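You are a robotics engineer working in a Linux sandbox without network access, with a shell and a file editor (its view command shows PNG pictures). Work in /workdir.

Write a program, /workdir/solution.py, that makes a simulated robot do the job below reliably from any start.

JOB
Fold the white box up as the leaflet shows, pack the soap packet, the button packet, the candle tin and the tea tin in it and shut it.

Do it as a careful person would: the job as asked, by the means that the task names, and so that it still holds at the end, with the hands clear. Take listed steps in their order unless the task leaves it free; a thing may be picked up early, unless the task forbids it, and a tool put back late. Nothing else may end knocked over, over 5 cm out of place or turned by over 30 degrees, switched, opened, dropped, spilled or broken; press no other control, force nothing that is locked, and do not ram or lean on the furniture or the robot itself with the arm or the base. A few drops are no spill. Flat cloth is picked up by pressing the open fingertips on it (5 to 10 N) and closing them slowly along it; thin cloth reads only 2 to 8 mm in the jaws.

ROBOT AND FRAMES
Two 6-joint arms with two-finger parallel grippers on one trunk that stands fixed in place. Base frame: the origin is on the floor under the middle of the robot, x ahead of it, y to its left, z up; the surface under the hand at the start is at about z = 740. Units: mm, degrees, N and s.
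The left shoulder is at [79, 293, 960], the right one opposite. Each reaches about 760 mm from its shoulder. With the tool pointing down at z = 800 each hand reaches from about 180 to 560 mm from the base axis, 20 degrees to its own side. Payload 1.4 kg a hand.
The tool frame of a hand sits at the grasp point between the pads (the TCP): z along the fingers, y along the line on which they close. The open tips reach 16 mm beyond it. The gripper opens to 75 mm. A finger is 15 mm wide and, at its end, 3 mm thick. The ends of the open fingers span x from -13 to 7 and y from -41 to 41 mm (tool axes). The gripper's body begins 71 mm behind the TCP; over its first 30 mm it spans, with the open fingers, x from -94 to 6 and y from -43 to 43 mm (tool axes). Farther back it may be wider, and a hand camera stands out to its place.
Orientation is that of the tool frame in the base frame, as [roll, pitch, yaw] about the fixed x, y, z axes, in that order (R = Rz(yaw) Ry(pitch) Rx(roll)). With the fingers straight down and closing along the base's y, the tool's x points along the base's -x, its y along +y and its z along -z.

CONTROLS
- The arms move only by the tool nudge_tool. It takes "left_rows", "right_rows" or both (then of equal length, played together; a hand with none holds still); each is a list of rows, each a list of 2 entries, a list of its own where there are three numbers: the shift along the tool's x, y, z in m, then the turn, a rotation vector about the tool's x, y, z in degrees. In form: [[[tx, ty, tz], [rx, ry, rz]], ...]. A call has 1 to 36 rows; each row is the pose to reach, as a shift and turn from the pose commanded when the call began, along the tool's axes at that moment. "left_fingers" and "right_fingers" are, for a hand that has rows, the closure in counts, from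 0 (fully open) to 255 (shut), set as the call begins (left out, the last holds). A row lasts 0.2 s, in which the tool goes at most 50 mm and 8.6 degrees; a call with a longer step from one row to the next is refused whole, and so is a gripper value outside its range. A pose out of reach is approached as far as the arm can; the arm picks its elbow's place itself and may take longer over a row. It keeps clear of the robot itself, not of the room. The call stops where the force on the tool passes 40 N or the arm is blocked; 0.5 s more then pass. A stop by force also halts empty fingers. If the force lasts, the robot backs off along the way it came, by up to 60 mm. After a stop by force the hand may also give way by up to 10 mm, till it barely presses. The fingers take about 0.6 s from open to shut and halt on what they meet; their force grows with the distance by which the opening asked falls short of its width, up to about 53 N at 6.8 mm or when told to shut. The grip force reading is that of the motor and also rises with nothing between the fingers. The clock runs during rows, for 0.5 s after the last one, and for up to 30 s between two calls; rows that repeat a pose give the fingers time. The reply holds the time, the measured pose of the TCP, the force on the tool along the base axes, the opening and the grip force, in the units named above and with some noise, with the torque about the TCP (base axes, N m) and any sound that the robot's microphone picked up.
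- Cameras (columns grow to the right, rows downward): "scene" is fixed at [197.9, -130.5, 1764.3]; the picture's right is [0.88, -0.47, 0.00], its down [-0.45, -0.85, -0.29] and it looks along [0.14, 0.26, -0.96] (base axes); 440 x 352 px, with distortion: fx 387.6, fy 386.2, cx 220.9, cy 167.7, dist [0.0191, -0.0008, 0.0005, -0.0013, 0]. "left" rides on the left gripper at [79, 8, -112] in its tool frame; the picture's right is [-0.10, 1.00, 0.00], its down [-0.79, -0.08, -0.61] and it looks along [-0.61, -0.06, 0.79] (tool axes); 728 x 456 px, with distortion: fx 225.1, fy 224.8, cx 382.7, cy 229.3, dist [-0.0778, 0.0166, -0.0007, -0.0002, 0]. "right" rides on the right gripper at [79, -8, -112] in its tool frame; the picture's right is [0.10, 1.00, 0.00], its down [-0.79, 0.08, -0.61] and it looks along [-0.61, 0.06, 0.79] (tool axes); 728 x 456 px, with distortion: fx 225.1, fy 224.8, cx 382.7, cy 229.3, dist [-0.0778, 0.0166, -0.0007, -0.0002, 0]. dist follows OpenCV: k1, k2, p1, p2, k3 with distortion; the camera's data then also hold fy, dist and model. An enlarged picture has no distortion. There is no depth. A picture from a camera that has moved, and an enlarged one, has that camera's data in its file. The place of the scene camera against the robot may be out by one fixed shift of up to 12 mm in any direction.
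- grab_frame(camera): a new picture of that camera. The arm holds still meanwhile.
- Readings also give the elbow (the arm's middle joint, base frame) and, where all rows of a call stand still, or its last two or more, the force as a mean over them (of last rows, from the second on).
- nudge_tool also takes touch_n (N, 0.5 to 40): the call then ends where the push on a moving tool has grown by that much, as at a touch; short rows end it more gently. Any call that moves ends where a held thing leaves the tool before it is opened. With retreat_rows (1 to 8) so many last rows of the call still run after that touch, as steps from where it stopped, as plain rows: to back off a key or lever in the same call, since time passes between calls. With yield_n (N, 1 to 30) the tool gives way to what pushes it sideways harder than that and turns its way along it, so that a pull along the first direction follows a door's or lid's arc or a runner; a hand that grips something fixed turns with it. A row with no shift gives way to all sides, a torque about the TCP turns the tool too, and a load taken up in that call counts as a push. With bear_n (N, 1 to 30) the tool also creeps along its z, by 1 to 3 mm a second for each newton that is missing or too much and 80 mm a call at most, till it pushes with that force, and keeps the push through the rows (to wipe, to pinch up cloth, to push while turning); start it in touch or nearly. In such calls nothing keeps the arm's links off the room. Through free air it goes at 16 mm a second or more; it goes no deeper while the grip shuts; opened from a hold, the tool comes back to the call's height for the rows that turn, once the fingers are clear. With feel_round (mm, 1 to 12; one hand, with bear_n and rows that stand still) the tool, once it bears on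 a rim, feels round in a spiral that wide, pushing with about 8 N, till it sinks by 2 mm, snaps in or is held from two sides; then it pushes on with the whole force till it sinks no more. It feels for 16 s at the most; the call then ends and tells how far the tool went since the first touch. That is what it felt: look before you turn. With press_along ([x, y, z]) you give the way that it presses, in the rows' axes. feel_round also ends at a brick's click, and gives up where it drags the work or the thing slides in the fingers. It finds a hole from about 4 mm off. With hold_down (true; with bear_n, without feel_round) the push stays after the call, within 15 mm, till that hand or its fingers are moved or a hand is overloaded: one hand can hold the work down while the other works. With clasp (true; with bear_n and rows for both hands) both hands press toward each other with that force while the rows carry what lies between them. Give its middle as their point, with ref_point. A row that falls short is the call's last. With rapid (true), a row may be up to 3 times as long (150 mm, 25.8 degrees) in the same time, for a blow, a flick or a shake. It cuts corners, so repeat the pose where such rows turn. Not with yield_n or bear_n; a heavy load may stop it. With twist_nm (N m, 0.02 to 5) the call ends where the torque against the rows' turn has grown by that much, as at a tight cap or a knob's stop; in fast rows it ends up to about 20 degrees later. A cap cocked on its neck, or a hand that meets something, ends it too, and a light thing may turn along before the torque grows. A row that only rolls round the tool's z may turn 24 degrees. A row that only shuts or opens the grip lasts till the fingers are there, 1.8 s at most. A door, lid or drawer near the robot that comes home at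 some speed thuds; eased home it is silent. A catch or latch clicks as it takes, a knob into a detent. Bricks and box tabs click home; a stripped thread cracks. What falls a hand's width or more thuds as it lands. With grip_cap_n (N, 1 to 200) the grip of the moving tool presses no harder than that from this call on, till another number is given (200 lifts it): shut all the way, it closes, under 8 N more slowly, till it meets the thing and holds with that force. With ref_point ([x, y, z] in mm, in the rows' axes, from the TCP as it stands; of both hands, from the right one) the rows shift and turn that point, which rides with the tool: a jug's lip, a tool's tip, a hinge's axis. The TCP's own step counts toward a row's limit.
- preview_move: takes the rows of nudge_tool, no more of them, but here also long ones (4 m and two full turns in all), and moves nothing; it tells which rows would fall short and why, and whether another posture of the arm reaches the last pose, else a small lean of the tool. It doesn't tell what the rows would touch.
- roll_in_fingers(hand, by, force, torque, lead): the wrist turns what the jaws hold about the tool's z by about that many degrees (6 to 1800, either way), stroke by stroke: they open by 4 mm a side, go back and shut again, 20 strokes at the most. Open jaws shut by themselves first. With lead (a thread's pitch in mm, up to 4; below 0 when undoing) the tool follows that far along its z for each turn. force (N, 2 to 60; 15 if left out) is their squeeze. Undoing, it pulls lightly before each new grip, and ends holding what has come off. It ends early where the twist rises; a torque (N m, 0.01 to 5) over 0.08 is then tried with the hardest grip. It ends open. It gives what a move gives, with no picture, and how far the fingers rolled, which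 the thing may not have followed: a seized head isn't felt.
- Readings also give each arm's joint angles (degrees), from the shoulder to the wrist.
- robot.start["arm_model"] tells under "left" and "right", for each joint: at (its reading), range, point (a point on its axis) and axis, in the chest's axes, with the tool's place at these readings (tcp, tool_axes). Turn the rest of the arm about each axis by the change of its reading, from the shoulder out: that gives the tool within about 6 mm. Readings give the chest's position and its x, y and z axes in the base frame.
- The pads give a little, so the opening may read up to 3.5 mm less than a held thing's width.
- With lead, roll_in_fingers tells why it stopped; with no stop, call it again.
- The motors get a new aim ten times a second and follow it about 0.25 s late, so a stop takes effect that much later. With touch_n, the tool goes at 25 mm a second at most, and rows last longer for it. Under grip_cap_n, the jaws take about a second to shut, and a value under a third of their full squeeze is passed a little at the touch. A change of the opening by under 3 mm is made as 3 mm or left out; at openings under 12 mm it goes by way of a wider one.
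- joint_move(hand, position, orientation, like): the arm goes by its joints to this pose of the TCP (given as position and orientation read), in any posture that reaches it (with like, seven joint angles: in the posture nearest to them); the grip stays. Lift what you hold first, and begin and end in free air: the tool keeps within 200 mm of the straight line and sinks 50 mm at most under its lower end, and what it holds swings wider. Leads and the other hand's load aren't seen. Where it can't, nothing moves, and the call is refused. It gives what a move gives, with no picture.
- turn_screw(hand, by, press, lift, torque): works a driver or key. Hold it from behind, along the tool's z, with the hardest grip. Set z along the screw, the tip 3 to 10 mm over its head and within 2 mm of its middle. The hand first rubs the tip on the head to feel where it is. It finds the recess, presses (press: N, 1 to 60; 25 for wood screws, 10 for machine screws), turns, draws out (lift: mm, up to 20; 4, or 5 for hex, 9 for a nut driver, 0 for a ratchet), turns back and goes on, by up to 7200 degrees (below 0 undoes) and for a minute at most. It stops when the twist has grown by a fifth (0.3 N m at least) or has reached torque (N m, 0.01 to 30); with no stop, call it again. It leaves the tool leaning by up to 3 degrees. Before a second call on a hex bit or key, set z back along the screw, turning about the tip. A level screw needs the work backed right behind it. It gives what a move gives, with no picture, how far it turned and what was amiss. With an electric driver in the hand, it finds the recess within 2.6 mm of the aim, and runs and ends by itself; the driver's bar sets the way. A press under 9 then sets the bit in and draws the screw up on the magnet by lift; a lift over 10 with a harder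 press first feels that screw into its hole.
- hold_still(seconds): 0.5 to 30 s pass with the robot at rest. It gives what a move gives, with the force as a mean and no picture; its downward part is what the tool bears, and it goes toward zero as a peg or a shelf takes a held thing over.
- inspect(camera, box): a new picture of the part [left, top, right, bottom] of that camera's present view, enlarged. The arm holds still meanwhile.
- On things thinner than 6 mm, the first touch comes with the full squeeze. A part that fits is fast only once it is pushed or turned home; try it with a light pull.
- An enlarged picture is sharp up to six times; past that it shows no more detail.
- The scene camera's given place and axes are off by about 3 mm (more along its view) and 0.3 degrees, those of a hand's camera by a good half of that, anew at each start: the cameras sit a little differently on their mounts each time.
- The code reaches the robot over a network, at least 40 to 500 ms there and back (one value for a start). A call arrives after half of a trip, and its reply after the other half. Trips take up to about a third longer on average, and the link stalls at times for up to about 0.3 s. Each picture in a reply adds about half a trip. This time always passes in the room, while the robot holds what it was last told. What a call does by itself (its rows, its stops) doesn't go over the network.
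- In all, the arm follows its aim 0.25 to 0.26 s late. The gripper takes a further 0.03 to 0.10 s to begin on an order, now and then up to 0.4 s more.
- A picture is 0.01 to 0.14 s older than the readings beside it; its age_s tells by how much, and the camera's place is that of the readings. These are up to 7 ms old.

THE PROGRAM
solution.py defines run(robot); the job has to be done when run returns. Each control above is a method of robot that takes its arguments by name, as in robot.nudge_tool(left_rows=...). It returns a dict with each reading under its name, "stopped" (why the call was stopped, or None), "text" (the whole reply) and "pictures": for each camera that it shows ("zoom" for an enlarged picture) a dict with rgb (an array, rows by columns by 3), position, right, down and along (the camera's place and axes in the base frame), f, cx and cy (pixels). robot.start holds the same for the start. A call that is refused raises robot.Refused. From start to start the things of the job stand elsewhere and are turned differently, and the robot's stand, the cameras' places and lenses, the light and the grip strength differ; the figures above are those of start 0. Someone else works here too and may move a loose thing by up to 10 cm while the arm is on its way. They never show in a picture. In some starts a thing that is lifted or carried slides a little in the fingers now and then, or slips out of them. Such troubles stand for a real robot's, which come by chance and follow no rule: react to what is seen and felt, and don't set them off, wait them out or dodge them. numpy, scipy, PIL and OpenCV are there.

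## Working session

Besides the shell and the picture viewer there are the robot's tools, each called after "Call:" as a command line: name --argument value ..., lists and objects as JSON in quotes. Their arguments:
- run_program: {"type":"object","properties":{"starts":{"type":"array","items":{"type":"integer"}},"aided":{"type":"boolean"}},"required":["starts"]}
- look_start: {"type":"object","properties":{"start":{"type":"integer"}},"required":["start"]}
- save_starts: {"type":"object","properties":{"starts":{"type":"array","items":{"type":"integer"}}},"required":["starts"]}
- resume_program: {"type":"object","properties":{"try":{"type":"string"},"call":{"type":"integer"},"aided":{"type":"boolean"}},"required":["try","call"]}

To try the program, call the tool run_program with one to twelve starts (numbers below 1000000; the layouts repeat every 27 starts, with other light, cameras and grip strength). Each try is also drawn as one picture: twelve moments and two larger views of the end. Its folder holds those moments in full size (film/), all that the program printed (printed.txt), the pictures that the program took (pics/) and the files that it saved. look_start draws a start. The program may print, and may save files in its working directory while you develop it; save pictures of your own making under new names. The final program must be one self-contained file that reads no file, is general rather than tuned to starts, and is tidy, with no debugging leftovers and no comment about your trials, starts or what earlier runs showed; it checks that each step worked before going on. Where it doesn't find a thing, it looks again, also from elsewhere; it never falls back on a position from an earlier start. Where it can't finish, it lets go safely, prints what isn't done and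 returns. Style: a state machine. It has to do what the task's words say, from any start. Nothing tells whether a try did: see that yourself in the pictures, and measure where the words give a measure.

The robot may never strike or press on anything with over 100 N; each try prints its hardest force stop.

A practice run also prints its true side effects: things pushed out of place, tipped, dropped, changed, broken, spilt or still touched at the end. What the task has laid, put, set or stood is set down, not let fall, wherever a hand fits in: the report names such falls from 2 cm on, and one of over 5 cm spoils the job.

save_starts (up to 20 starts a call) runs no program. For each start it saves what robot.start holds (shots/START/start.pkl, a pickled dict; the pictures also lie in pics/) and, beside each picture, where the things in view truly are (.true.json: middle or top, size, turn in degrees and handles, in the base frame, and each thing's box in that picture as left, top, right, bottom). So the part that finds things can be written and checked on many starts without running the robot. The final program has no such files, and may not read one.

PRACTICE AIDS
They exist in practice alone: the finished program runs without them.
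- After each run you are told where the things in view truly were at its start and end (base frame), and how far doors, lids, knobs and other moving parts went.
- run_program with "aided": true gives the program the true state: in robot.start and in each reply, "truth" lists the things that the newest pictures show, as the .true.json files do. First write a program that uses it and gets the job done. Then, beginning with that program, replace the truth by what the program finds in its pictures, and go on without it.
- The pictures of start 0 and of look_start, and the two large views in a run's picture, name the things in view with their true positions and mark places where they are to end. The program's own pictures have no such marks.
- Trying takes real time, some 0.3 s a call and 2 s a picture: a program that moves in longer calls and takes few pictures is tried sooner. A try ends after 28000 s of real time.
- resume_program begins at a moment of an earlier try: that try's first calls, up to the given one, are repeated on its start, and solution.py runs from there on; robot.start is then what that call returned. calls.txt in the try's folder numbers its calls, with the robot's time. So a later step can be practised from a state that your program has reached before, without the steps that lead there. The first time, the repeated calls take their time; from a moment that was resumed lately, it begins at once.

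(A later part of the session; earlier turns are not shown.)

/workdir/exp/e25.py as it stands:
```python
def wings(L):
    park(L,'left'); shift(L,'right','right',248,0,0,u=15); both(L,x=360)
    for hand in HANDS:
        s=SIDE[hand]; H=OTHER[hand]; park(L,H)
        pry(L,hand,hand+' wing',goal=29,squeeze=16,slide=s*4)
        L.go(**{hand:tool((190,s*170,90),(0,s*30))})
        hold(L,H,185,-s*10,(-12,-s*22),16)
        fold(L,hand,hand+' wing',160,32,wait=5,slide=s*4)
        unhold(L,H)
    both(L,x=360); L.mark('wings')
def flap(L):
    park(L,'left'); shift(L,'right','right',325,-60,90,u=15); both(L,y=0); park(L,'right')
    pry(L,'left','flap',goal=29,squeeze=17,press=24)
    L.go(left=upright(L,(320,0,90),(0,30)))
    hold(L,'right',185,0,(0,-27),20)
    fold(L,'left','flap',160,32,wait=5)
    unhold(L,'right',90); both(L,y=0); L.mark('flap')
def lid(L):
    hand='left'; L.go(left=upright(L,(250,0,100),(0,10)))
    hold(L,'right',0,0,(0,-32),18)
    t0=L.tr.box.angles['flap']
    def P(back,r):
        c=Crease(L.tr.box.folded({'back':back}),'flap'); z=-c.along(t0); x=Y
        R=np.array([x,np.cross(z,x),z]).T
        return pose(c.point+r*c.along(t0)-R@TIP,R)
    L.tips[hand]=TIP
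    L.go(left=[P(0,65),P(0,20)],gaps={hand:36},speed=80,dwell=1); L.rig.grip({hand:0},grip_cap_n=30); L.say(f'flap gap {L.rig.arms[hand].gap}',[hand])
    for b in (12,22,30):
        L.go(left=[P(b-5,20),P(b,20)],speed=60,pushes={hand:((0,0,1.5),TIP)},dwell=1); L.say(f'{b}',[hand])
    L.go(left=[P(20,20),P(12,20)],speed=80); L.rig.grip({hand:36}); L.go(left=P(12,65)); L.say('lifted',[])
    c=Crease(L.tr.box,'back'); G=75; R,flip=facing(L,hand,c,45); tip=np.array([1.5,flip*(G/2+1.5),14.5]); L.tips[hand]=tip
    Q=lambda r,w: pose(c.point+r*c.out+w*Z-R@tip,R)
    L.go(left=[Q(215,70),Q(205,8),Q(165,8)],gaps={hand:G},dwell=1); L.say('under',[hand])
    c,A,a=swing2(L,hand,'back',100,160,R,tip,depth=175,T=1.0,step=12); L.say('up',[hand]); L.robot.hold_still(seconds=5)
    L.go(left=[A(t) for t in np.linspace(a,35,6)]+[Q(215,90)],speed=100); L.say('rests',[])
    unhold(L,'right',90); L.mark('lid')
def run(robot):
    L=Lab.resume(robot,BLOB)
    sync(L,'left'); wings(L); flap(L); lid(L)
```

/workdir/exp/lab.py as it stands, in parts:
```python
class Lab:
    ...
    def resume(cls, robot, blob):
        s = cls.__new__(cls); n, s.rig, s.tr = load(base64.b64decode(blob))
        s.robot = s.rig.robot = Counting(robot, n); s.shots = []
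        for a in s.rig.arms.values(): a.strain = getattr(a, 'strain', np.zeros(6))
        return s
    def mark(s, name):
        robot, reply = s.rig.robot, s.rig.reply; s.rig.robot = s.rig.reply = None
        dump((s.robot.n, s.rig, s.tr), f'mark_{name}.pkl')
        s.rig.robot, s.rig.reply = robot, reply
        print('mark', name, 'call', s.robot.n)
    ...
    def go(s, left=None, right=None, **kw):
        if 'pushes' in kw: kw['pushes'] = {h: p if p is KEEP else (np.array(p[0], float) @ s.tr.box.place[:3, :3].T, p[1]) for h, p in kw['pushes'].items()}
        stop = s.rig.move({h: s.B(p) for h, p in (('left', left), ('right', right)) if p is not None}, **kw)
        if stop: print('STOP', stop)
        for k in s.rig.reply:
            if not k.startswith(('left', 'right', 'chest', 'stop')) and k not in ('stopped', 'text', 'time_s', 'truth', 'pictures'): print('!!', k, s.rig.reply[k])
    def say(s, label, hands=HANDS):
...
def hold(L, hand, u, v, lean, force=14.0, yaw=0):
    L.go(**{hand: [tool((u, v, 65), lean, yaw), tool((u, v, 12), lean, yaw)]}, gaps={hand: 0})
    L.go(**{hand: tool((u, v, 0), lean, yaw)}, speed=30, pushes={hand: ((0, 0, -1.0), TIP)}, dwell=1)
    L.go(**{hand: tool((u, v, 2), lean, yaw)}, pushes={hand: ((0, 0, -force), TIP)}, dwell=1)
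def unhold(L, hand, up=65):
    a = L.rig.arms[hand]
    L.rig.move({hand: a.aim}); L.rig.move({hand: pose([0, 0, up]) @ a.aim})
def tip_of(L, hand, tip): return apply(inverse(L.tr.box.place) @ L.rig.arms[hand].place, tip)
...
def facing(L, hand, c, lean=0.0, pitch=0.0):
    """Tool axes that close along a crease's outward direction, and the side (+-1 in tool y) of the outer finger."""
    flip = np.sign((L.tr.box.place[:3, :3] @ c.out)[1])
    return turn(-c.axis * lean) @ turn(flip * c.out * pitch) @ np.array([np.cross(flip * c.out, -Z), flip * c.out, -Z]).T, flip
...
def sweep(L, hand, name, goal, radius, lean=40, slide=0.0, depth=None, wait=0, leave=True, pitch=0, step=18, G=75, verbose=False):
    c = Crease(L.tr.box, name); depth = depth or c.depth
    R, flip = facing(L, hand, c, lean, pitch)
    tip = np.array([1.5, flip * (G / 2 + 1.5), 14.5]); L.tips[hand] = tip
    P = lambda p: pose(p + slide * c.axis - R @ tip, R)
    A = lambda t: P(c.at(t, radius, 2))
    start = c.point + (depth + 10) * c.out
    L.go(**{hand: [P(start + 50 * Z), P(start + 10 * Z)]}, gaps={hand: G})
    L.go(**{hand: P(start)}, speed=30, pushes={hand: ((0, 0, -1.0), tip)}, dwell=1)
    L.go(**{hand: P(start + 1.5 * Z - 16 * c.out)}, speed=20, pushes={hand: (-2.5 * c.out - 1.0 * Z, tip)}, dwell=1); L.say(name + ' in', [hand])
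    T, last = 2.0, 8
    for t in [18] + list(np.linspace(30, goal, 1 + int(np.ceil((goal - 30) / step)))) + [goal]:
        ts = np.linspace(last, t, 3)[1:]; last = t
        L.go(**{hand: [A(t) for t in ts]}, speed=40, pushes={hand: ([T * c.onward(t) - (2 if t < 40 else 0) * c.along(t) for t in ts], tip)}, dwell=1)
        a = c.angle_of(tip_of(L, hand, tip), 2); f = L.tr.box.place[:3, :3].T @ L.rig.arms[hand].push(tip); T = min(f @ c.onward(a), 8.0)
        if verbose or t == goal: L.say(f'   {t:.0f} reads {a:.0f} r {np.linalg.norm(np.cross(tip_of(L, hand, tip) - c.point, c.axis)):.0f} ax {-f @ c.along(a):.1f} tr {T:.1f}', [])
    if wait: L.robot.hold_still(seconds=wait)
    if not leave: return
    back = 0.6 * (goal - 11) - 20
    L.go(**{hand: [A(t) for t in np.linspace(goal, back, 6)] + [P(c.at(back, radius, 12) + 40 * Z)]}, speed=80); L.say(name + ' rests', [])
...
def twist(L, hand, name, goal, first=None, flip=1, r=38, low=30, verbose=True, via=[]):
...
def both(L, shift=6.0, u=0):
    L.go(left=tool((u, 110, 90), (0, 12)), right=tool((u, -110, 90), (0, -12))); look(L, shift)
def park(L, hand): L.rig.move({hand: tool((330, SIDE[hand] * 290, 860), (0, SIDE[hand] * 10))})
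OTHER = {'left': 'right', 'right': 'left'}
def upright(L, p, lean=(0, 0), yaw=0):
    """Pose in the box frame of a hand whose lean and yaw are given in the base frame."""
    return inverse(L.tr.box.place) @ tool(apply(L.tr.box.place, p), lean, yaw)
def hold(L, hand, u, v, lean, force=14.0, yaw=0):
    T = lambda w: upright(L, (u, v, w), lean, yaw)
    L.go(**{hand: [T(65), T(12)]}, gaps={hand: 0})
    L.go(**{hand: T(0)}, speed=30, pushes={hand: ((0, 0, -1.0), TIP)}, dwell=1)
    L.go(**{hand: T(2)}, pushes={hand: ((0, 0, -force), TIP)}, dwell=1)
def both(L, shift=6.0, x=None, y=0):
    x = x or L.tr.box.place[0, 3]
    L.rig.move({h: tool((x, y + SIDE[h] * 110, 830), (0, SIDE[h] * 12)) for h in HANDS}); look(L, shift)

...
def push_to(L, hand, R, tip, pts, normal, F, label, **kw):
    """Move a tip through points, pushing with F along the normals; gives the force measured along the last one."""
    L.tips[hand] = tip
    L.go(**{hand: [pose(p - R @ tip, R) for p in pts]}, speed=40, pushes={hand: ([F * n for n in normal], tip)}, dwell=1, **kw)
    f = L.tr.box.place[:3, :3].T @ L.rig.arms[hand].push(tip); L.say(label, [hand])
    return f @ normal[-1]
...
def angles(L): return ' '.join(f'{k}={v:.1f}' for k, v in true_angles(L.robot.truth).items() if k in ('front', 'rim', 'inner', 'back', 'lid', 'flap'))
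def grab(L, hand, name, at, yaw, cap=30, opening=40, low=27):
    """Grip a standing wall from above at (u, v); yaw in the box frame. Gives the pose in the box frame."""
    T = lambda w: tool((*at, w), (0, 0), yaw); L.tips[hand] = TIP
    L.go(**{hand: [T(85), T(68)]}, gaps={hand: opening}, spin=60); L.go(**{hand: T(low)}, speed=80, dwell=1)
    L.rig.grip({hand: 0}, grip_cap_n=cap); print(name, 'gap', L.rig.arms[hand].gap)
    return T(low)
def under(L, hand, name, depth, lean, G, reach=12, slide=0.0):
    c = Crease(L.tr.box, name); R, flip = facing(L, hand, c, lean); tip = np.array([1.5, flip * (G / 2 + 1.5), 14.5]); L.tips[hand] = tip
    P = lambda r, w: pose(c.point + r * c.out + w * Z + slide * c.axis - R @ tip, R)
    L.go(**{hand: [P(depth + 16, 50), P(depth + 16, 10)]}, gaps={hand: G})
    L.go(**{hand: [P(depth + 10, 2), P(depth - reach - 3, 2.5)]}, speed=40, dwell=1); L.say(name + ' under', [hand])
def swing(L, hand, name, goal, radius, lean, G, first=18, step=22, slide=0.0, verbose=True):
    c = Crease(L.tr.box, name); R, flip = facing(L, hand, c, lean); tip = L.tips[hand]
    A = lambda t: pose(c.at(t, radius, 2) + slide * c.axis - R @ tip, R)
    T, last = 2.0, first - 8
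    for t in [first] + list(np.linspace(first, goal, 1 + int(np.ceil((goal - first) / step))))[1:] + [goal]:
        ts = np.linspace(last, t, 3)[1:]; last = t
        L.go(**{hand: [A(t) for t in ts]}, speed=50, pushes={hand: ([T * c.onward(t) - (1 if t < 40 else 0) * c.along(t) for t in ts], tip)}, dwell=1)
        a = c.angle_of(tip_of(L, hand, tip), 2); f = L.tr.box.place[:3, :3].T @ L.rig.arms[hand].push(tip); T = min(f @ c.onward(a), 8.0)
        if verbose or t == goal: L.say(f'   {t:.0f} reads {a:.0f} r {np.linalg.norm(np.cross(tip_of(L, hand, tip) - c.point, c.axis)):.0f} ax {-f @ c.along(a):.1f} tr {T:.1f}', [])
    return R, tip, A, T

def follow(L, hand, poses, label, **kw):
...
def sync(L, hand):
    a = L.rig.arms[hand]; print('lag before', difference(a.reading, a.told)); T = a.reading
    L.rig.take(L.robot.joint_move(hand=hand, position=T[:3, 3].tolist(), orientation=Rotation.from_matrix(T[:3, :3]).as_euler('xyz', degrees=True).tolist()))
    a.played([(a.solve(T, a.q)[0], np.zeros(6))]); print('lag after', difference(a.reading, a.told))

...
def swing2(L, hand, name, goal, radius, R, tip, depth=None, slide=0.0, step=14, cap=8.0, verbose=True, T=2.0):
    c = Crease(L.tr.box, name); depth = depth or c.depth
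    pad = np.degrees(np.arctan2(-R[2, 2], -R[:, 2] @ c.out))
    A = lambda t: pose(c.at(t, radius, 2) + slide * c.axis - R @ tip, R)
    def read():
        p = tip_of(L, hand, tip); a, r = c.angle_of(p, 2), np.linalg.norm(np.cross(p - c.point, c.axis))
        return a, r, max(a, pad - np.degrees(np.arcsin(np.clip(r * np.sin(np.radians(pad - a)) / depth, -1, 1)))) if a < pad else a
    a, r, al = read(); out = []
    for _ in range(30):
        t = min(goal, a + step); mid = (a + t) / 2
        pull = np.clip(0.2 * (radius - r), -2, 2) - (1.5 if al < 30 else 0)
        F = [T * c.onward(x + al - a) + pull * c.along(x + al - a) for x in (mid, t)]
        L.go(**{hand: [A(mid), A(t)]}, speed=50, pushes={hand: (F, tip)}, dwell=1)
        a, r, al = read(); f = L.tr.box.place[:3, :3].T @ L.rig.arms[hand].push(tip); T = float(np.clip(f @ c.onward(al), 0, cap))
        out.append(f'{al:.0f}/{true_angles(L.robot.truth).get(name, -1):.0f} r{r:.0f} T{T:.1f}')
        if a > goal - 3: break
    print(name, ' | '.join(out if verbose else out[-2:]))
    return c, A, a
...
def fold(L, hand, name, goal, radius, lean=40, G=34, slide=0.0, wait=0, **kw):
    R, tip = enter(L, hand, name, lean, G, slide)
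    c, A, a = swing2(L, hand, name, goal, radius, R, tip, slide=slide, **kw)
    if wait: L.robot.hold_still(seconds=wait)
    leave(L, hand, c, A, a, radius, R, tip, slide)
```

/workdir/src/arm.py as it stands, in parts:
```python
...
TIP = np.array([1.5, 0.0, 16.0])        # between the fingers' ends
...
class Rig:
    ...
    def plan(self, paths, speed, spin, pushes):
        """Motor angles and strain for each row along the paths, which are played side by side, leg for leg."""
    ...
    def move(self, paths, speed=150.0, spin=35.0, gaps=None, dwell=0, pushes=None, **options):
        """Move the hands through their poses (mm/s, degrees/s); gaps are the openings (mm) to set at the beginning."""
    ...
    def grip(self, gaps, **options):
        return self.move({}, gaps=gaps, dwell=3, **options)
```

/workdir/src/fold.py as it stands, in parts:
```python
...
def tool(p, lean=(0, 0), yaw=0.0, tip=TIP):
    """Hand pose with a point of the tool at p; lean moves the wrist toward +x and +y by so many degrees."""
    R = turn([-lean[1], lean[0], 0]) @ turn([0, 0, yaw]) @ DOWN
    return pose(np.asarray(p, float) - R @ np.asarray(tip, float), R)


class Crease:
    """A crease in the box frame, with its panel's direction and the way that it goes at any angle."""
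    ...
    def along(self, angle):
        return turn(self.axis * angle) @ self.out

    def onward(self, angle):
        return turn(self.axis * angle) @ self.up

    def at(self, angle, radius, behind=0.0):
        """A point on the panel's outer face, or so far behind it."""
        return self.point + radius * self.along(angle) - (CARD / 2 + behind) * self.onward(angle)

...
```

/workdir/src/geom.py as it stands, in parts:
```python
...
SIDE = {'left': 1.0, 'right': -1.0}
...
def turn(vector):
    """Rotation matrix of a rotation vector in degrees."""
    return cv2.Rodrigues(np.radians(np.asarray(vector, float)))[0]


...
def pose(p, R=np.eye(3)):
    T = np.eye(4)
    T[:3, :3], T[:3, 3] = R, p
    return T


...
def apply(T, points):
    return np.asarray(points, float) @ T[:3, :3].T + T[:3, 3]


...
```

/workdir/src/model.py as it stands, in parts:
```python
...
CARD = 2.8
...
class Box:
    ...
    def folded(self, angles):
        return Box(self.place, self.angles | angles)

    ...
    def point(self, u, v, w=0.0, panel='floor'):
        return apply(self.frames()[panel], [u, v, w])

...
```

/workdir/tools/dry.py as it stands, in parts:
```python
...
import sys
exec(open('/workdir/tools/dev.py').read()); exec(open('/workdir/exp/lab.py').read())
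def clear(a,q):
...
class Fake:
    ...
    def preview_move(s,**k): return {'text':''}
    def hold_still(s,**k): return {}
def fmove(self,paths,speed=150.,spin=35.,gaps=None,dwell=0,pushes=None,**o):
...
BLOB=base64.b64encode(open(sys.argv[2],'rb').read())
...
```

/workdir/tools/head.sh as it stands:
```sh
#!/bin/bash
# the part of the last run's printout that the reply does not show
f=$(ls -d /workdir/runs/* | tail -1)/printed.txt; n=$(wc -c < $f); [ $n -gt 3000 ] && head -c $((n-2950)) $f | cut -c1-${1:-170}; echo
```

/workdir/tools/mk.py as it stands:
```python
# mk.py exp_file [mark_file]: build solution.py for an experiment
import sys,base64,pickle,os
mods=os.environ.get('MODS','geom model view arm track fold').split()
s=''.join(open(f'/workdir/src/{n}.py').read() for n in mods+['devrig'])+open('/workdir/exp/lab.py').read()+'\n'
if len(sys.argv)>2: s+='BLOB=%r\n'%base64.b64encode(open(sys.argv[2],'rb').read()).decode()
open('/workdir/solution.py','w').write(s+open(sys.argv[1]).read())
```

```bash
cd /workdir && sed -i "s/def hold_still(s,\*\*k): return {}/def hold_still(s,**k): return {'truth':[]}/" tools/dry.py; python3 tools/dry.py exp/e25.py runs/038_start20/mark_tray.pkl 2>&1| grep -v '|' | tail -12 | cut -c1-200
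```

```text
Traceback (most recent call last):
  File "/workdir/tools/dry.py", line 24, in <module>
    exec(open(sys.argv[1]).read()); run(Fake())
                                    ~~~^^^^^^^^
  File "<string>", line 39, in run
  File "<string>", line 27, in lid
  File "<string>", line 25, in go
  File "/workdir/tools/dry.py", line 14, in fmove
    for h,qs in self.plan(paths,speed,spin,pushes or {}).items():
                ~~~~~~~~~^^^^^^^^^^^^^^^^^^^^^^^^^^^^^^^
  File "lib", line 495, in plan
Failure: the left hand cannot reach [327. 259. 751.] (joints [-22.  80.  82.  94.  22. -71.])
```

Call:
resume_program --try "038_start20" --call 407 --aided true

```text
start 20: the program ran to its end; ended at 846 s after 291 calls; force stops 0; side effects: none; picture: runs/041_start20/film.png
truly, at the start (base frame, mm): white box middle [367.0, -48.0, 741.0], turned -92.0 degrees; soap packet middle [405.0, 237.0, 749.0], turned 151.0 degrees; white box inside top [369.0, -48.0, 743.0], turned -92.0 degrees; button packet middle [279.0, -283.0, 749.0], turned 14.0 degrees; candle tin middle [323.0, 162.0, 750.0], turned -76.0 degrees; tea tin middle [466.0, -270.0, 750.0], turned -94.0 degrees; white box left front ear middle [277.0, 75.0, 741.0], turned to -0.0 degrees (shut 90.0, open 0.0); white box right side middle [363.0, -168.0, 741.0], turned to 0.0 degrees (shut 90.0, open 0.0); white box left side middle [372.0, 72.0, 741.0], turned to 0.0 degrees (shut 90.0, open 0.0); white box right front ear middle [268.0, -165.0, 741.0], turned to -0.0 degrees (shut 90.0, open 0.0); white box right back ear middle [455.0, -171.0, 741.0], turned to 0.0 degrees (shut 90.0, open 0.0); white box front wall middle [275.0, -45.0, 741.0], turned to -0.0 degrees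 (shut 90.0, open 0.0); white box left back ear middle [464.0, 68.0, 741.0], turned to 0.0 degrees (shut 90.0, open 0.0); white box wall top middle [248.0, -44.0, 741.0], turned to -0.0 degrees (shut 90.0, open 0.0); white box inner wall middle [221.0, -43.0, 741.0], turned to -0.0 degrees (shut 90.0, open 0.0); white box back wall middle [460.0, -52.0, 741.0], turned to -0.0 degrees (shut 90.0, open 0.0)
truly, at the end (base frame, mm): white box middle [331.0, -48.0, 742.0], turned -1.0 degrees; soap packet middle [400.0, 388.0, 749.0], turned -180.0 degrees; white box inside top [331.0, -47.0, 743.0], turned -1.0 degrees; button packet middle [279.0, -283.0, 749.0], turned 14.0 degrees; candle tin middle [290.0, 387.0, 750.0], turned -77.0 degrees; tea tin middle [466.0, -270.0, 750.0], turned -94.0 degrees; white box wall top middle [330.0, -114.0, 788.0], turned to 93.8 degrees (shut 90.0, open 0.0); white box lid flap middle [333.0, 179.0, 804.0], turned to 96.6 degrees (shut 90.0, open 0.0); white box inner wall middle [330.0, -110.0, 765.0], turned to 85.3 degrees (shut 90.0, open 0.0); white box front wall middle [330.0, -118.0, 765.0], turned to 89.4 degrees (shut 90.0, open 0.0); white box left front ear middle [263.0, -114.0, 765.0], turned to 89.6 degrees (shut 90.0, open 0.0); white box left side middle [234.0, -47.0, 765.0], turned to 89.6 degrees (shut 90.0, open 0.0); white box right side middle [427.0, -49.0, 765.0], turned to 89.6 degrees (shut 90.0, open 0.0); white box left back ear middle [260.0, 25.0, 765.0], turned to 75.0 degrees (shut 90.0, open 0.0); white box right back ear middle [403.0, 24.0, 765.0], turned to 75.0 degrees (shut 90.0, open 0.0); white box lid middle [332.0, 128.0, 764.0], turned to 20.6 degrees (shut 90.0, open 0.0)
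truly, parts that move: white box left front ear turns from 90 (shut) to 0 (open) degrees: -0 at the start, -0 to 89.6 on the way, 89.6 at the end; white box right side turns from 90 (shut) to 0 (open) degrees: 0 at the start, 0 to 90.1 on the way, 89.6 at the end; white box left side turns from 90 (shut) to 0 (open) degrees: 0 at the start, 0 to 89.8 on the way, 89.6 at the end; white box right front ear turns from 90 (shut) to 0 (open) degrees: -0 at the start, -0 to -0 on the way, -0 at the end; white box right back ear turns from 90 (shut) to 0 (open) degrees: 0 at the start, 0 to 75.2 on the way, 75 at the end; white box front wall turns from 90 (shut) to 0 (open) degrees: -0 at the start, -0 to 89.4 on the way, 89.4 at the end; white box left back ear turns from 90 (shut) to 0 (open) degrees: 0 at the start, 0 to 75 on the way, 75 at the end; white box wall top turns from 90 (shut) to 0 (open) degrees: -0 at the start, -0 to 94 on the way, 93.8 at the end
   -1. ] lag [ 2.4  3.9 -3. ] push [  0.2  -0.7 -21.2] 
[515] right wing pried: (250,3,0) 
[529] right wing in: (250,3,0)  | r tip [ 192.8 -130.6    2.7] lag [ 9.  -5.2  0.3] push [-1.4  2.2 -1. ] 
right wing 13/0 r37 T2.9 | 13/0 r37 T3.9 | 13/0 r37 T4.9 | 15/0 r37 T5.9 | 83/0 r23 T0.0 | 107/0 r27 T0.0 | 130/0 r33 T0.0 | 156/0 r28 T0.0 | 170/0 r35 T0.0
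[550] rests: (250,3,0) 
[558] look 0.82 [251.    3.4 740. ] -0.2 true ([250.0, 3.0, 742.0], 0.0) front=89 inner=85 LBE=74 LFE=90 LS=90 LW=97 RBE=74 RFE=90 RS=90 rim=94
mark wings call 558
right gap 2.3
[572] shifted: (329,-57,89) 
[576] look 0.57 [328.7 -57.4 740. ] 88.8 true ([329.0, -57.0, 742.0], 89.0) front=89 inner=85 LBE=74 LFE=90 LS=90 LW=97 RBE=74 RFE=90 RS=90 rim=94
[586] flap squeezed gap 70.7: (328,-55,89)  | l tip [216.   -0.7   1.5] lag [ 3.3 -0.6 -1.3] push [ -1.1   0.2 -23.4] 
[588]    gap 68.4: (328,-55,89) flap=27 | l tip [212.9  -2.1   1.8] lag [-1.6 -1.2 -0.6] push [  1.1  -0.2 -23.8] 
[592] flap pried: (328,-55,89) flap=8
[606] flap in: (329,-53,89) flap=13 | l tip [282.6  -1.    2.2] lag [ 4.5 -0.9 -0.7] push [-3.2 -0.1 -1.5] 
flap 18/21 r35 T2.4 | 23/26 r35 T2.9 | 28/31 r34 T3.2 | 34/37 r34 T3.3 | 40/42 r33 T3.9 | 46/49 r32 T4.3 | 55/59 r32 T4.5 | 66/71 r31 T4.7 | 77/82 r30 T4.7 | 88/94 r30 T4.4 | 104/110 r30 T3.8 | 113/119 r30 T4.8 | 125/130 r29 T5.4 | 138/142 r28 T5.7 | 153/156 r27 T5.5 | 164/166 r26 T4.9
[641] rests: (329,-53,89) flap=99
[649] look 0.59 [328.8 -52.9 740. ] 88.7 true ([329.0, -53.0, 742.0], 89.0) flap=99 front=89 inner=85 LBE=74 LFE=90 LS=90 LW=97 RBE=74 RFE=90 RS=90 rim=94
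mark flap call 649
[661] flap gap 2.3: (330,-49,89) flap=100 | l tip [244.    0.2  22.4] lag [2.9 0.5 1.2] push [-0.9  0.1 -0.7] 
[663] 12: (330,-49,89) back=8 flap=96 lid=7 | l tip [236.8  -0.1  60.6] lag [3.5 0.  4.1] push [-0.3  0.  -0.3] 
[665] 22: (330,-49,89) back=11 flap=94 lid=16 | l tip [223.9  -0.6  86.3] lag [ 2.6 -0.5  2.1] push [-0.   0.2  1. ] 
[667] 30: (330,-49,89) flap=91 lid=26 | l tip [209.   -0.9 105.6] lag [ 0.8 -0.8  1. ] push [0.3 0.2 1.3] 
[673] lifted: (330,-48,89) back=-0 flap=97 lid=7
[675] under: (331,-48,89)  | l tip [239.5  -0.6   6.8] lag [ 5.5 -0.5 -2.6] push [-1.2 -0.2 -0.1] 
back 19/8 r153 T2.2 | 30/11 r157 T1.5 | 40/12 r160 T1.7 | 52/12 r158 T1.1 | 65/-0 r160 T0.0 | 77/0 r162 T0.3 | 88/0 r161 T0.5 | 100/0 r161 T0.7
[691] up: (331,-48,89) lid=21 RBE=75 | l tip [ 45.2   0.6 161. ] lag [0.7 0.7 1.4] push [-0.6 -0.1 -0.7] 
[694] rests: (331,-48,89) 
mark lid call 698
```

```bash
cd /workdir && tools/head.sh 260; grep -n "right wing" -A1 runs/041_start20/printed.txt | head -6 | cut -c1-200; ls runs/041_start20/pics runs/041_start20/film
```

```text
lag before [ 18.  -14.   41.7 -13.6  -2.8   1.7]
lag after [ 0.   0.3  0.2 -0.1 -0.   0. ]
right gap 2.3
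[422] shifted: (250,2,0) front=89 inner=85 LBE=74 LFE=90 LS=90 RBE=74 RS=90 rim=94
[426] look 0.86 [250.2   1.8 740. ] -0.3 true ([250.0, 2.0, 742.0], 0.0) front=89 inner=85 LBE=74 LFE=90 LS=90 RBE=74 RFE=90 RS=90 rim=94
[436] left wing squeezed gap 69.9: (250,3,0)  | l tip [182.8  63.7   0.1] lag [-1.3  3.3 -2.3] push [ -0.2  -1.  -21.4] 
[438]    gap 62.3: (250,3,0) LW=27 | l tip [183.4  63.7   0.2] lag [ 0.5  1.5 -1.8] push [ -0.    0.7 -21.5] 
[442] left wing pried: (249,3,0) LW=9
[456] left wing in: (250,3,0) LW=11 | l tip [184.7 129.    1.8] lag [ 0.6  3.6 -0.6] push [ 0.1 -2.7 -1. ] 
left wing 18/18 r35 T2.4 | 23/22 r34 T2.9 | 26/25 r34 T3.4 | 27/27 r34 T3.9 

12:[509] right wing squeezed gap 58.9: (250,3,0)  | r tip [186.9 -71.   -1.3] lag [ 3.1 -5.  -3.4] push [ -0.6   1.2 -21. ] 
13-[511]    gap 53.2: (250,3,0)  | r tip [189.2 -66.   -1. ] lag [ 2.4  3.9 -3. ] push [  0.2  -0.7 -21.2] 
14:[515] right wing pried: (250,3,0) 
15:[529] right wing in: (250,3,0)  | r tip [ 192.8 -130.6    2.7] lag [ 9.  -5.2  0.3] push [-1.4  2.2 -1. ] 
16:right wing 13/0 r37 T2.9 | 13/0 r37 T3.9 | 13/0 r37 T4.9 | 15/0 r37 T5.9 | 83/0 r23 T0.0 | 107/0 r27 T0.0 | 130/0 r33 T0.0 | 156/0 r28 T0.0 | 170/0 r35 T0.0
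17-[550] rests: (250,3,0) 
runs/041_start20/film:
00_495s.png
01_522s.png
02_552s.png
03_582s.png
04_613s.png
05_646s.png
06_680s.png
07_716s.png
08_754s.png
09_794s.png
10_837s.png
11_846s.png

runs/041_start20/pics:
459_right.json
459_right.png
477_left.json
477_left.png
478_right.json
478_right.png
614_left.json
614_left.png
615_right.json
615_right.png
633_left.json
633_left.png
634_right.json
634_right.png
708_left.json
708_left.png
709_right.json
709_right.png
```

```bash
cd /workdir && cat >> exp/lab.py <<'EOF'

def pry(L, hand, name, goal=24, press=22, squeeze=14, slide=0.0, inward=5.0):
    c = Crease(L.tr.box, name); r = c.depth; a = L.rig.arms[hand]; G = 74
    R0, flip = facing(L, hand, c)
    inner = lambda g: np.array([1.5, -flip * (g / 2 + 1), 16])
    def P(anchor, tilt, g):
        R = turn(c.axis * tilt) @ R0
        return pose(anchor - R @ inner(g), R)
    anchor = c.point + slide * c.axis + (r + 4 - G - 1) * c.out + CARD / 2 * Z
    a0 = -np.degrees(CARD / G) - 0.8
    push = lambda g, f=press, i=0: {hand: (-f * Z - i * c.out, inner(g))}
    L.tips[hand] = inner(G)
    L.go(**{hand: [P(anchor + 55 * Z, 0, G), P(anchor + 10 * Z, a0, G)]}, gaps={hand: G}, grip_cap_n=squeeze)
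    L.go(**{hand: P(anchor - 3 * Z, a0, G)}, speed=30, pushes=push(0, 1.0), dwell=1)
    L.go(**{hand: P(anchor, a0, G - 4)}, speed=30, pushes=push(G * 0.8), dwell=1)
    L.go(**{hand: P(anchor, a0, G - 4)}, speed=30, pushes=push(G * 0.8, press, inward), dwell=1); L.say(f"{name} pressed", [hand])
    L.go(**{hand: P(anchor, a0, G - 4)}, gaps={hand: G - 22}, grip_cap_n=squeeze, pushes=push(G * 0.8, press, inward), dwell=3)
    g = a.gap; L.tips[hand] = inner(g); L.say(f"   squeezed gap {g}", [hand])
    anchor[:2] = tip_of(L, hand, inner(g))[:2]; back = g + 1 - r
    def state(t):
        d = np.array([back + r * np.cos(np.radians(t)), r * np.sin(np.radians(t)) - CARD])
        return np.degrees(np.arctan2(d[1], d[0])), np.hypot(*d) - 1
    L.go(**{hand: [P(anchor, *state(t)) for t in np.linspace(0, goal, 5)[1:]]}, spin=14, pushes=push(g * 1.2, press, inward), dwell=2); L.say(f'   gap {a.gap}', [hand])
    L.go(**{hand: P(anchor, *state(goal))}, pushes=push(g * 1.2))
    L.go(**{hand: P(anchor, state(goal)[0], G)}, gaps={hand: 75}, pushes=push(G), dwell=1)
    L.go(**{hand: [P(anchor, state(goal)[0], G), P(anchor + 55 * Z, 0, G)]}); L.say(name + ' pried', [])

def ear(L, hand, name, gap=19, wait=3, r=43, low=22, G=52):
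    c = Crease(L.tr.box, name); s = SIDE[name.split()[0]]; t0 = L.tr.box.angles[name]; a = L.rig.arms[hand]
    z = c.axis * -np.sign(c.axis[2]); R = np.array([-X, np.cross(z, -X), z]).T
    tip = np.array([1.5, -s * G / 2, 16]); L.tips[hand] = tip
    section = np.array([[5.5, 0, 0], [5.5, -s * 6, 0], [-20, 0, 0], [-20, -s * 6, 0]]) @ R.T
    foot = c.point + z * (23.5 - low)
    def P(t, up=0):
        n = c.onward(t); corner = section[np.argmax(section @ n)]
        return pose(foot + r * c.along(t) - CARD / 2 * n - (corner @ n) * n - 0.5 * (corner @ c.along(t)) * c.along(t) + up * Z - R @ tip, R)
    L.go(**{hand: [P(t0 - 16, 38), P(t0 - 16)]}, gaps={hand: G}, speed=100, grip_cap_n=200, dwell=1); L.say(name + ' beside', [hand])
    ts = np.linspace(t0, 138, 9)
    for part in (ts[:3], ts[3:6], ts[6:]):
        L.go(**{hand: [P(t) for t in part]}, speed=50, pushes={hand: ([1.2 * c.onward(t) for t in part], tip)}, dwell=1); L.say(f'  {part[-1]:.0f}', [hand])
    centre = foot - 36 * c.out + (gap / 2 - CARD / 2) * c.up
    L.go(**{hand: pose(centre - R @ TIP, R)}, gaps={hand: gap}, dwell=3); L.robot.hold_still(seconds=wait); L.tips[hand] = TIP; L.say(f'  pinched {a.gap}', [hand])
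    L.go(**{hand: pose(centre - R @ TIP, R)}, gaps={hand: G}, dwell=1); L.tips[hand] = tip
    L.go(**{hand: [P(t) for t in (138, 115, 95, 75)] + [P(75, 45)]}, speed=80); L.say(name + ' rests', [])
EOF
python3 - <<'EOF'
s=open('/workdir/exp/e25.py').read()
s=s[s.index('def flap'):s.index('def run')]
s='''def wings(L):
    hand='right'; s=-1; H='left'; park(L,H)
    pry(L,hand,hand+' wing',goal=29,squeeze=14,slide=s*4,inward=6)
    L.go(**{hand:tool((190,s*170,90),(0,s*30))})
    hold(L,H,185,-s*10,(-12,-s*22),16)
    fold(L,hand,hand+' wing',156,32,wait=5,slide=s*4,verbose=False); L.go(**{hand:tool((100,s*130,90),(0,s*15))})
    ear(L,hand,hand+' back ear'); unhold(L,H); park(L,hand)
    hand='left'; s=1; H='right'; L.go(**{hand:tool((100,s*130,90),(0,s*15))}); hold(L,H,185,-s*10,(-12,-s*22),16)
    ear(L,hand,hand+' back ear'); unhold(L,H)
    both(L,x=360); L.mark('wings')
'''+s.replace("squeeze=17,press=24","squeeze=15,press=24,inward=6").replace("160,32,wait=5","160,32,wait=5,verbose=False")+'''def run(robot):
    L=Lab.resume(robot,BLOB)
    wings(L); flap(L); lid(L)
'''
open('/workdir/exp/e26.py','w').write(s)
EOF
python3 tools/dry.py exp/e26.py runs/041_start20/mark_wings.pkl 2>&1| grep -E 'WARN|Fail|Error' | cut -c1-200; python3 tools/mk.py exp/e26.py runs/041_start20/mark_wings.pkl
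```

```text
Failure: the left hand cannot reach [327. 259. 751.] (joints [-22.  80.  82.  93.  22. -71.])
```

Call:
resume_program --try "041_start20" --call 558 --aided true

```text
start 20: the program ran to its end; ended at 979 s after 255 calls; force stops 0; side effects: none; picture: runs/042_start20/film.png
truly, at the start (base frame, mm): white box middle [367.0, -48.0, 741.0], turned -92.0 degrees; soap packet middle [405.0, 237.0, 749.0], turned 151.0 degrees; white box inside top [369.0, -48.0, 743.0], turned -92.0 degrees; button packet middle [279.0, -283.0, 749.0], turned 14.0 degrees; candle tin middle [323.0, 162.0, 750.0], turned -76.0 degrees; tea tin middle [466.0, -270.0, 750.0], turned -94.0 degrees; white box left front ear middle [277.0, 75.0, 741.0], turned to -0.0 degrees (shut 90.0, open 0.0); white box right side middle [363.0, -168.0, 741.0], turned to 0.0 degrees (shut 90.0, open 0.0); white box left side middle [372.0, 72.0, 741.0], turned to 0.0 degrees (shut 90.0, open 0.0); white box right front ear middle [268.0, -165.0, 741.0], turned to -0.0 degrees (shut 90.0, open 0.0); white box right back ear middle [455.0, -171.0, 741.0], turned to 0.0 degrees (shut 90.0, open 0.0); white box front wall middle [275.0, -45.0, 741.0], turned to -0.0 degrees (shut 90.0, open 0.0); white box left back ear middle [464.0, 68.0, 741.0], turned to 0.0 degrees (shut 90.0, open 0.0); white box wall top middle [248.0, -44.0, 741.0], turned to -0.0 degrees (shut 90.0, open 0.0); white box inner wall middle [221.0, -43.0, 741.0], turned to -0.0 degrees (shut 90.0, open 0.0); white box back wall middle [460.0, -52.0, 741.0], turned to -0.0 degrees (shut 90.0, open 0.0)
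truly, at the end (base frame, mm): white box middle [331.0, -53.0, 741.0], turned 0.0 degrees; soap packet middle [400.0, 388.0, 749.0], turned -180.0 degrees; white box inside top [331.0, -51.0, 743.0], turned 0.0 degrees; button packet middle [279.0, -283.0, 749.0], turned 14.0 degrees; candle tin middle [290.0, 387.0, 750.0], turned -77.0 degrees; tea tin middle [466.0, -270.0, 750.0], turned -94.0 degrees; white box lid flap middle [332.0, 171.0, 812.0], turned to 96.2 degrees (shut 90.0, open 0.0); white box wall top middle [331.0, -119.0, 788.0], turned to 93.8 degrees (shut 90.0, open 0.0); white box inner wall middle [331.0, -115.0, 765.0], turned to 85.3 degrees (shut 90.0, open 0.0); white box front wall middle [331.0, -122.0, 765.0], turned to 89.4 degrees (shut 90.0, open 0.0); white box left front ear middle [263.0, -118.0, 765.0], turned to 89.6 degrees (shut 90.0, open 0.0); white box right side middle [428.0, -53.0, 765.0], turned to 89.7 degrees (shut 90.0, open 0.0); white box left side middle [235.0, -52.0, 765.0], turned to 89.6 degrees (shut 90.0, open 0.0); white box right back ear middle [402.0, 13.0, 765.0], turned to 89.2 degrees (shut 90.0, open 0.0); white box left back ear middle [261.0, 13.0, 765.0], turned to 90.2 degrees (shut 90.0, open 0.0); white box lid middle [332.0, 122.0, 770.0], turned to 20.9 degrees (shut 90.0, open 0.0)
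truly, parts that move: white box left front ear turns from 90 (shut) to 0 (open) degrees: -0 at the start, -0 to 89.6 on the way, 89.6 at the end; white box right side turns from 90 (shut) to 0 (open) degrees: 0 at the start, 0 to 90.1 on the way, 89.7 at the end; white box left side turns from 90 (shut) to 0 (open) degrees: 0 at the start, 0 to 89.8 on the way, 89.6 at the end; white box right front ear turns from 90 (shut) to 0 (open) degrees: -0 at the start, -0 to -0 on the way, -0 at the end; white box right back ear turns from 90 (shut) to 0 (open) degrees: 0 at the start, 0 to 154.2 on the way, 89.2 at the end; white box front wall turns from 90 (shut) to 0 (open) degrees: -0 at the start, -0 to 89.4 on the way, 89.4 at the end; white box left back ear turns from 90 (shut) to 0 (open) degrees: 0 at the start, 0 to 156.3 on the way, 90.2 at the end; white box wall top turns from 90 (shut) to 0 (open) degrees: -0 at the start, -0 to 94 on the way, 93.8 at the end
.9 -1.8  4.6] push [-0.1 -0.1 -1.7] 
[648]   90: (251,5,1) LBE=99 | l tip [65.9 57.2 21.5] lag [-6.6  3.7 -2.2] push [-0.1 -0.2  0.3] 
[650]   114: (251,5,1) LBE=122 | l tip [48.6 61.3 20.7] lag [-6.   5.6 -2.9] push [-0.1  0.2  0.6] 
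[652]   138: (251,5,1) LBE=142 | l tip [35.5 70.  20.8] lag [-3.3  4.7 -2.8] push [-0.1  0.3  0.5] 
[655]   pinched 19.8: (251,5,1) LBE=156 | l tip [33.1 90.  22.2] lag [ 3.3  1.5 -1.2] push [-0.  -0.3  0.2] 
[659] left back ear rests: (251,5,1) LBE=90
[667] look 0.81 [252.8   5.3 740. ] 0.2 true ([251.0, 5.0, 742.0], 1.0) front=89 inner=85 LBE=90 LFE=90 LS=90 LW=97 RBE=89 RFE=90 RS=90 rim=94
mark wings call 667
right gap 2.3
[681] shifted: (329,-59,90) front=89
[685] look 0.60 [328.8 -59.8 740. ] 89.0 true ([329.0, -59.0, 742.0], 90.0) front=89 inner=85 LBE=90 LFE=90 LS=90 LW=97 RBE=89 RFE=90 RS=90 rim=94
[695] flap pressed: (329,-59,90)  | l tip [211.7  -1.4   2.3] lag [ 0.7 -1.2 -0.6] push [ -7.    0.2 -23.3] 
[697]    squeezed gap 71.1: (329,-59,90)  | l tip [212.5  -1.2   2.3] lag [-0.1 -1.1 -0.6] push [ -6.8   0.1 -23.3] 
[699]    gap 68.0: (329,-59,90) flap=29 | l tip [208.9  -1.5   1.9] lag [-2.  -0.2 -0.5] push [ -5.1  -0.1 -23.7] 
[705] flap pried: (329,-59,90) flap=11
[719] flap in: (329,-57,90) flap=15 | l tip [280.7  -0.8   2.1] lag [ 2.6 -0.6 -0.8] push [-2.5 -0.2 -1.1] 
flap 152/155 r27 T4.8 | 163/165 r27 T4.6
[752] rests: (329,-57,90) flap=98
[760] look 0.58 [329.9 -55.  740. ] 89.0 true ([330.0, -55.0, 742.0], 90.0) flap=98 front=89 inner=85 LBE=90 LFE=90 LS=90 LW=97 RBE=89 RFE=90 RS=90 rim=94
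mark flap call 760
[772] flap gap 2.3: (331,-53,90)  | l tip [242.9   0.9  21.6] lag [1.5 1.2 0.4] push [-0.5 -0.  -0.3] 
[774] 12: (331,-53,90) back=8 flap=95 lid=6 | l tip [235.6   0.7  59.6] lag [2.  0.8 3. ] push [ 0.  -0.   0.2] 
[776] 22: (331,-53,90) back=14 flap=94 lid=11 | l tip [223.6   0.4  85.6] lag [2.1 0.5 1.3] push [0.1 0.1 1.4] 
[778] 30: (331,-53,90) back=22 lid=12 | l tip [209.6  -0.2 106.7] lag [ 1.2 -0.1  1.9] push [0.1 0.  0.8] 
[784] lifted: (331,-53,90) back=4 flap=98
[786] under: (331,-53,90) lid=-2 | l tip [248.   -2.7   4.7] lag [14.  -2.6 -4.7] push [-3.7 -0.2 -1.1] 
back 10/8 r178 T1.2 | 16/11 r178 T2.0 | 24/13 r176 T2.0 | 31/10 r174 T2.4 | 44/5 r164 T2.0 | 58/14 r161 T0.6 | 70/3 r158 T0.0 | 82/3 r163 T0.4 | 94/3 r159 T0.3 | 100/3 r162 T0.3
[806] up: (331,-53,90) lid=22 | l tip [ 43.9  -0.6 161.3] lag [-0.6 -0.5  1.8] push [-0.2 -0.  -0.3] 
[809] rests: (331,-53,90) flap=96
mark lid call 813
```

```bash
cd /workdir && tools/head.sh 150
```

```text
[568] right wing pressed: (250,3,0) inner=85 LBE=74 LS=90 LW=97 RBE=74 RS=90 | r tip [186.2 -52.9   0.1] lag [ 2.4  5.6 -2.5] push [ -0.7   7.  -19.9]
[570]    squeezed gap 52.8: (250,4,1)  | r tip [186.4 -68.   -0.1] lag [ 2.6  1.  -2.2] push [ -0.5   6.4 -20.9] 
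[572]    gap 50.5: (250,4,1)  | r tip [188.1 -64.1  -0.1] lag [ 1.9  3.  -2.3] push [ -0.1   5.5 -21.3] 
[578] right wing pried: (250,4,1) 
[592] right wing in: (250,4,1)  | r tip [ 192.5 -131.3    2.7] lag [ 8.7 -5.9  0. ] push [-1.4  2.1 -1.1] 
right wing 142/0 r30 T0.0 | 165/0 r33 T0.0
[613] rests: (250,4,1) 
[617] right back ear beside: (250,4,1) rim=94 | r tip [101.4 -63.1  18. ] lag [ 5.8  2.8 -5.3] push [-0.9 -1.1  3.2] 
[619]   90: (250,4,1) RBE=95 | r tip [ 68.  -58.2  11.2] lag [ -4.4  -1.6 -12.1] push [-0.7 -1.8  6.
```

```bash
cd /workdir
python3 - <<'EOF'
s=open('/workdir/exp/e26.py').read()
flap=s[s.index('def flap'):s.index('def lid')]
s='''def wings(L):
    hand='right'; s=-1; H='left'; park(L,H); sync(L,hand)
    pry(L,hand,hand+' wing',goal=29,squeeze=14,slide=s*4,inward=6)
    L.go(**{hand:tool((190,s*170,90),(0,s*30))})
    hold(L,H,185,-s*10,(-12,-s*22),16)
    fold(L,hand,hand+' wing',156,32,wait=5,slide=s*4,verbose=False); unhold(L,H)
    both(L,x=360); L.mark('wings')
'''+flap+'''def lid(L):
    hand='left'; L.go(left=upright(L,(280,0,100),(0,40))); G=75
    T=grab(L,'right','side',(35,-96.5),0); L.go(right=pose(25*Z)@T,dwell=1); L.say('lifted',[])
    c=Crease(L.tr.box,'back'); R,flip=facing(L,hand,c,45); tip=np.array([1.5,flip*(G/2+1.5),14.5]); L.tips[hand]=tip
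    Q=lambda r,w: pose(c.point+r*c.out+w*Z-R@tip,R)
    L.go(left=[Q(200,50),Q(195,10)],gaps={hand:G}); L.go(left=[Q(185,3),Q(160,3)],speed=40,dwell=1); L.say('under',[hand])
    L.go(right=pose(2*Z)@T,speed=50,dwell=1); L.rig.grip({'right':36}); L.go(right=pose(45*Z)@T)
    hold(L,'right',0,0,(0,-32),18)
    c,A,a=swing2(L,hand,'back',98,160,R,tip,depth=175,T=1.0,step=14); L.say('up',[hand]); L.robot.hold_still(seconds=5)
    L.go(left=[A(t) for t in np.linspace(a,30,6)]+[Q(230,90)],speed=100); L.say('rests',[])
    unhold(L,'right',90); L.mark('lid')
def pack(L):
    for hand,name,p,yaw,uv in (('left','soap',(400,388),0,(-26,-50)),('right','button',(279,-283),14,(-26,50)),('left','candle',(290,387),0,(28,50)),('right','tea',(466,-270),0,(28,-50))):
        park(L,OTHER[hand]); to=L.tr.box.point(*uv); A=lambda q,y,z: tool((*q[:2],z),(0,0),y); top=925 if hand=='left' else 820
        L.rig.move({hand:[A(p,yaw,top),A(p,yaw,770)]},gaps={hand:66}); L.rig.move({hand:A(p,yaw,747)},speed=50,dwell=1)
        z=apply(L.rig.arms[hand].place,TIP)[2]; L.rig.grip({hand:0},grip_cap_n=12); L.rig.move({hand:L.rig.arms[hand].aim},dwell=3); g=L.rig.arms[hand].gap
        L.rig.move({hand:[A(p,yaw,top),A(to,0,top),A(to,0,765)]},spin=50); L.rig.move({hand:A(to,0,z)},speed=30,dwell=1)
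        L.rig.grip({hand:g+9}); L.rig.move({hand:[A(to,0,top),A((330,SIDE[hand]*290),0,top)]}); L.say(f'{name} {g}',[])
    L.mark('packed')
def close(L):
    hand='left'; H='right'; T=lambda w: upright(L,(-66,0,w),(0,-40))
    L.go(right=[T(100),T(60)],gaps={H:0},grip_cap_n=200); L.go(right=T(48),speed=30,pushes={H:((0,0,-1.0),TIP)},dwell=1); L.go(right=T(50),pushes={H:((0,0,-14),TIP)},dwell=1); L.say('held',[H])
    c=Crease(L.tr.box,'back'); R,flip=facing(L,hand,c,55); L.tips[hand]=TIP
    L.go(left=[pose(p-R@TIP,R) for p in (c.at(45,230,20),c.at(30,200),c.at(35,150))],gaps={hand:0})
    swing2(L,hand,'back',92,150,R,TIP,depth=150,T=0.5); L.say('up',[hand])
    L.tr.box=L.tr.box.folded({'back':89}); c=Crease(L.tr.box,'lid'); T=1.5
    for t in (15,30,42,54,64,72,80,86,90,92):
        T=min(8,push_to(L,hand,R,TIP,[c.at(t,103,2)],[c.onward(t)],T,f'{t}'))
    L.mark('down')
    L.go(right=[upright(L,(-66,0,50),(0,-40)),upright(L,(-110,0,100),(0,-40))])
    push_to(L,hand,R,TIP,[c.at(90,103,2)],[-Z],12,'press')
    L.go(left=[pose(c.at(90,103,h)-R@TIP,R) for h in (2,70)],speed=50); L.say('off',[]); L.robot.hold_still(seconds=10); L.say('later',[])
def run(robot):
    L=Lab.resume(robot,BLOB)
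    wings(L); flap(L); lid(L); pack(L); close(L)
'''
open('/workdir/exp/e27.py','w').write(s)
s=open('/workdir/exp/lab.py').read()
s=s.replace("pad = np.degrees(np.arctan2(-R[2, 2], -R[:, 2] @ c.out))","pad = np.degrees(np.arctan2(-R[2, 2], -R[:, 2] @ c.out))").replace('; L.say(f"{name} pressed", [hand])','').replace("; L.say(name + ' in', [hand])\n    return R, tip","\n    return R, tip")
open('/workdir/exp/lab.py','w').write(s)
EOF
sed -i 's/^L = Lab.resume//' tools/dry.py; cat > /tmp/d.py <<'EOF'
s=open('/workdir/tools/dry.py').read()
s=s.replace("for h,qs in self.plan(paths,speed,spin,pushes or {}).items():","try: plan=self.plan(paths,speed,spin,pushes or {})\n    except Failure as e: print('WARN',e); plan={}\n    for h,qs in plan.items():")
open('/workdir/tools/dry.py','w').write(s)
EOF
python3 /tmp/d.py; python3 tools/dry.py exp/e27.py runs/042_start20/mark_wings.pkl 2>&1| grep -E -B1 'WARN|Fail|Error' | cut -c1-150; python3 tools/mk.py exp/e27.py runs/042_start20/mark_wings.pkl
```

```text
rests
WARN the left hand cannot reach [383.  32. 941.] (joints [35. 47. 48. 88. 89. 38.])
WARN the left hand cannot reach [376. -86. 763.] (joints [46. 85. 14. 84. 89. 49.])
WARN the left hand cannot reach [380. -30. 920.] (joints [ 41.  67.  14. 102.  89.  44.])
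```

```bash
cd /workdir && python3 - <<'EOF'
s=open('/workdir/exp/e27.py').read()
s=s.replace("(400,388),0,(-26,-50))","(400,388),0,(30,-48))").replace("14,(-26,50))","14,(-24,48))").replace("(466,-270),0,(28,-50))","(466,-270),0,(-24,-48))").replace("(290,387),0,(28,50))","(290,387),0,(28,48))")
s=s.replace("[A(p,yaw,top),A(to,0,top),A(to,0,765)]","[A(p,yaw,top),A((300,to[1]+20),0,top),A(to,0,815),A(to,0,765)]").replace("[A(to,0,top),A((330,SIDE","[A(to,0,815),A((300,to[1]+20),0,top),A((330,SIDE")
open('/workdir/exp/e27.py','w').write(s)
EOF
python3 tools/dry.py exp/e27.py runs/042_start20/mark_wings.pkl 2>&1| grep -E -B1 'WARN|Fail|Error' | cut -c1-150; python3 tools/mk.py exp/e27.py runs/042_start20/mark_wings.pkl
```

```text
(no output)
```

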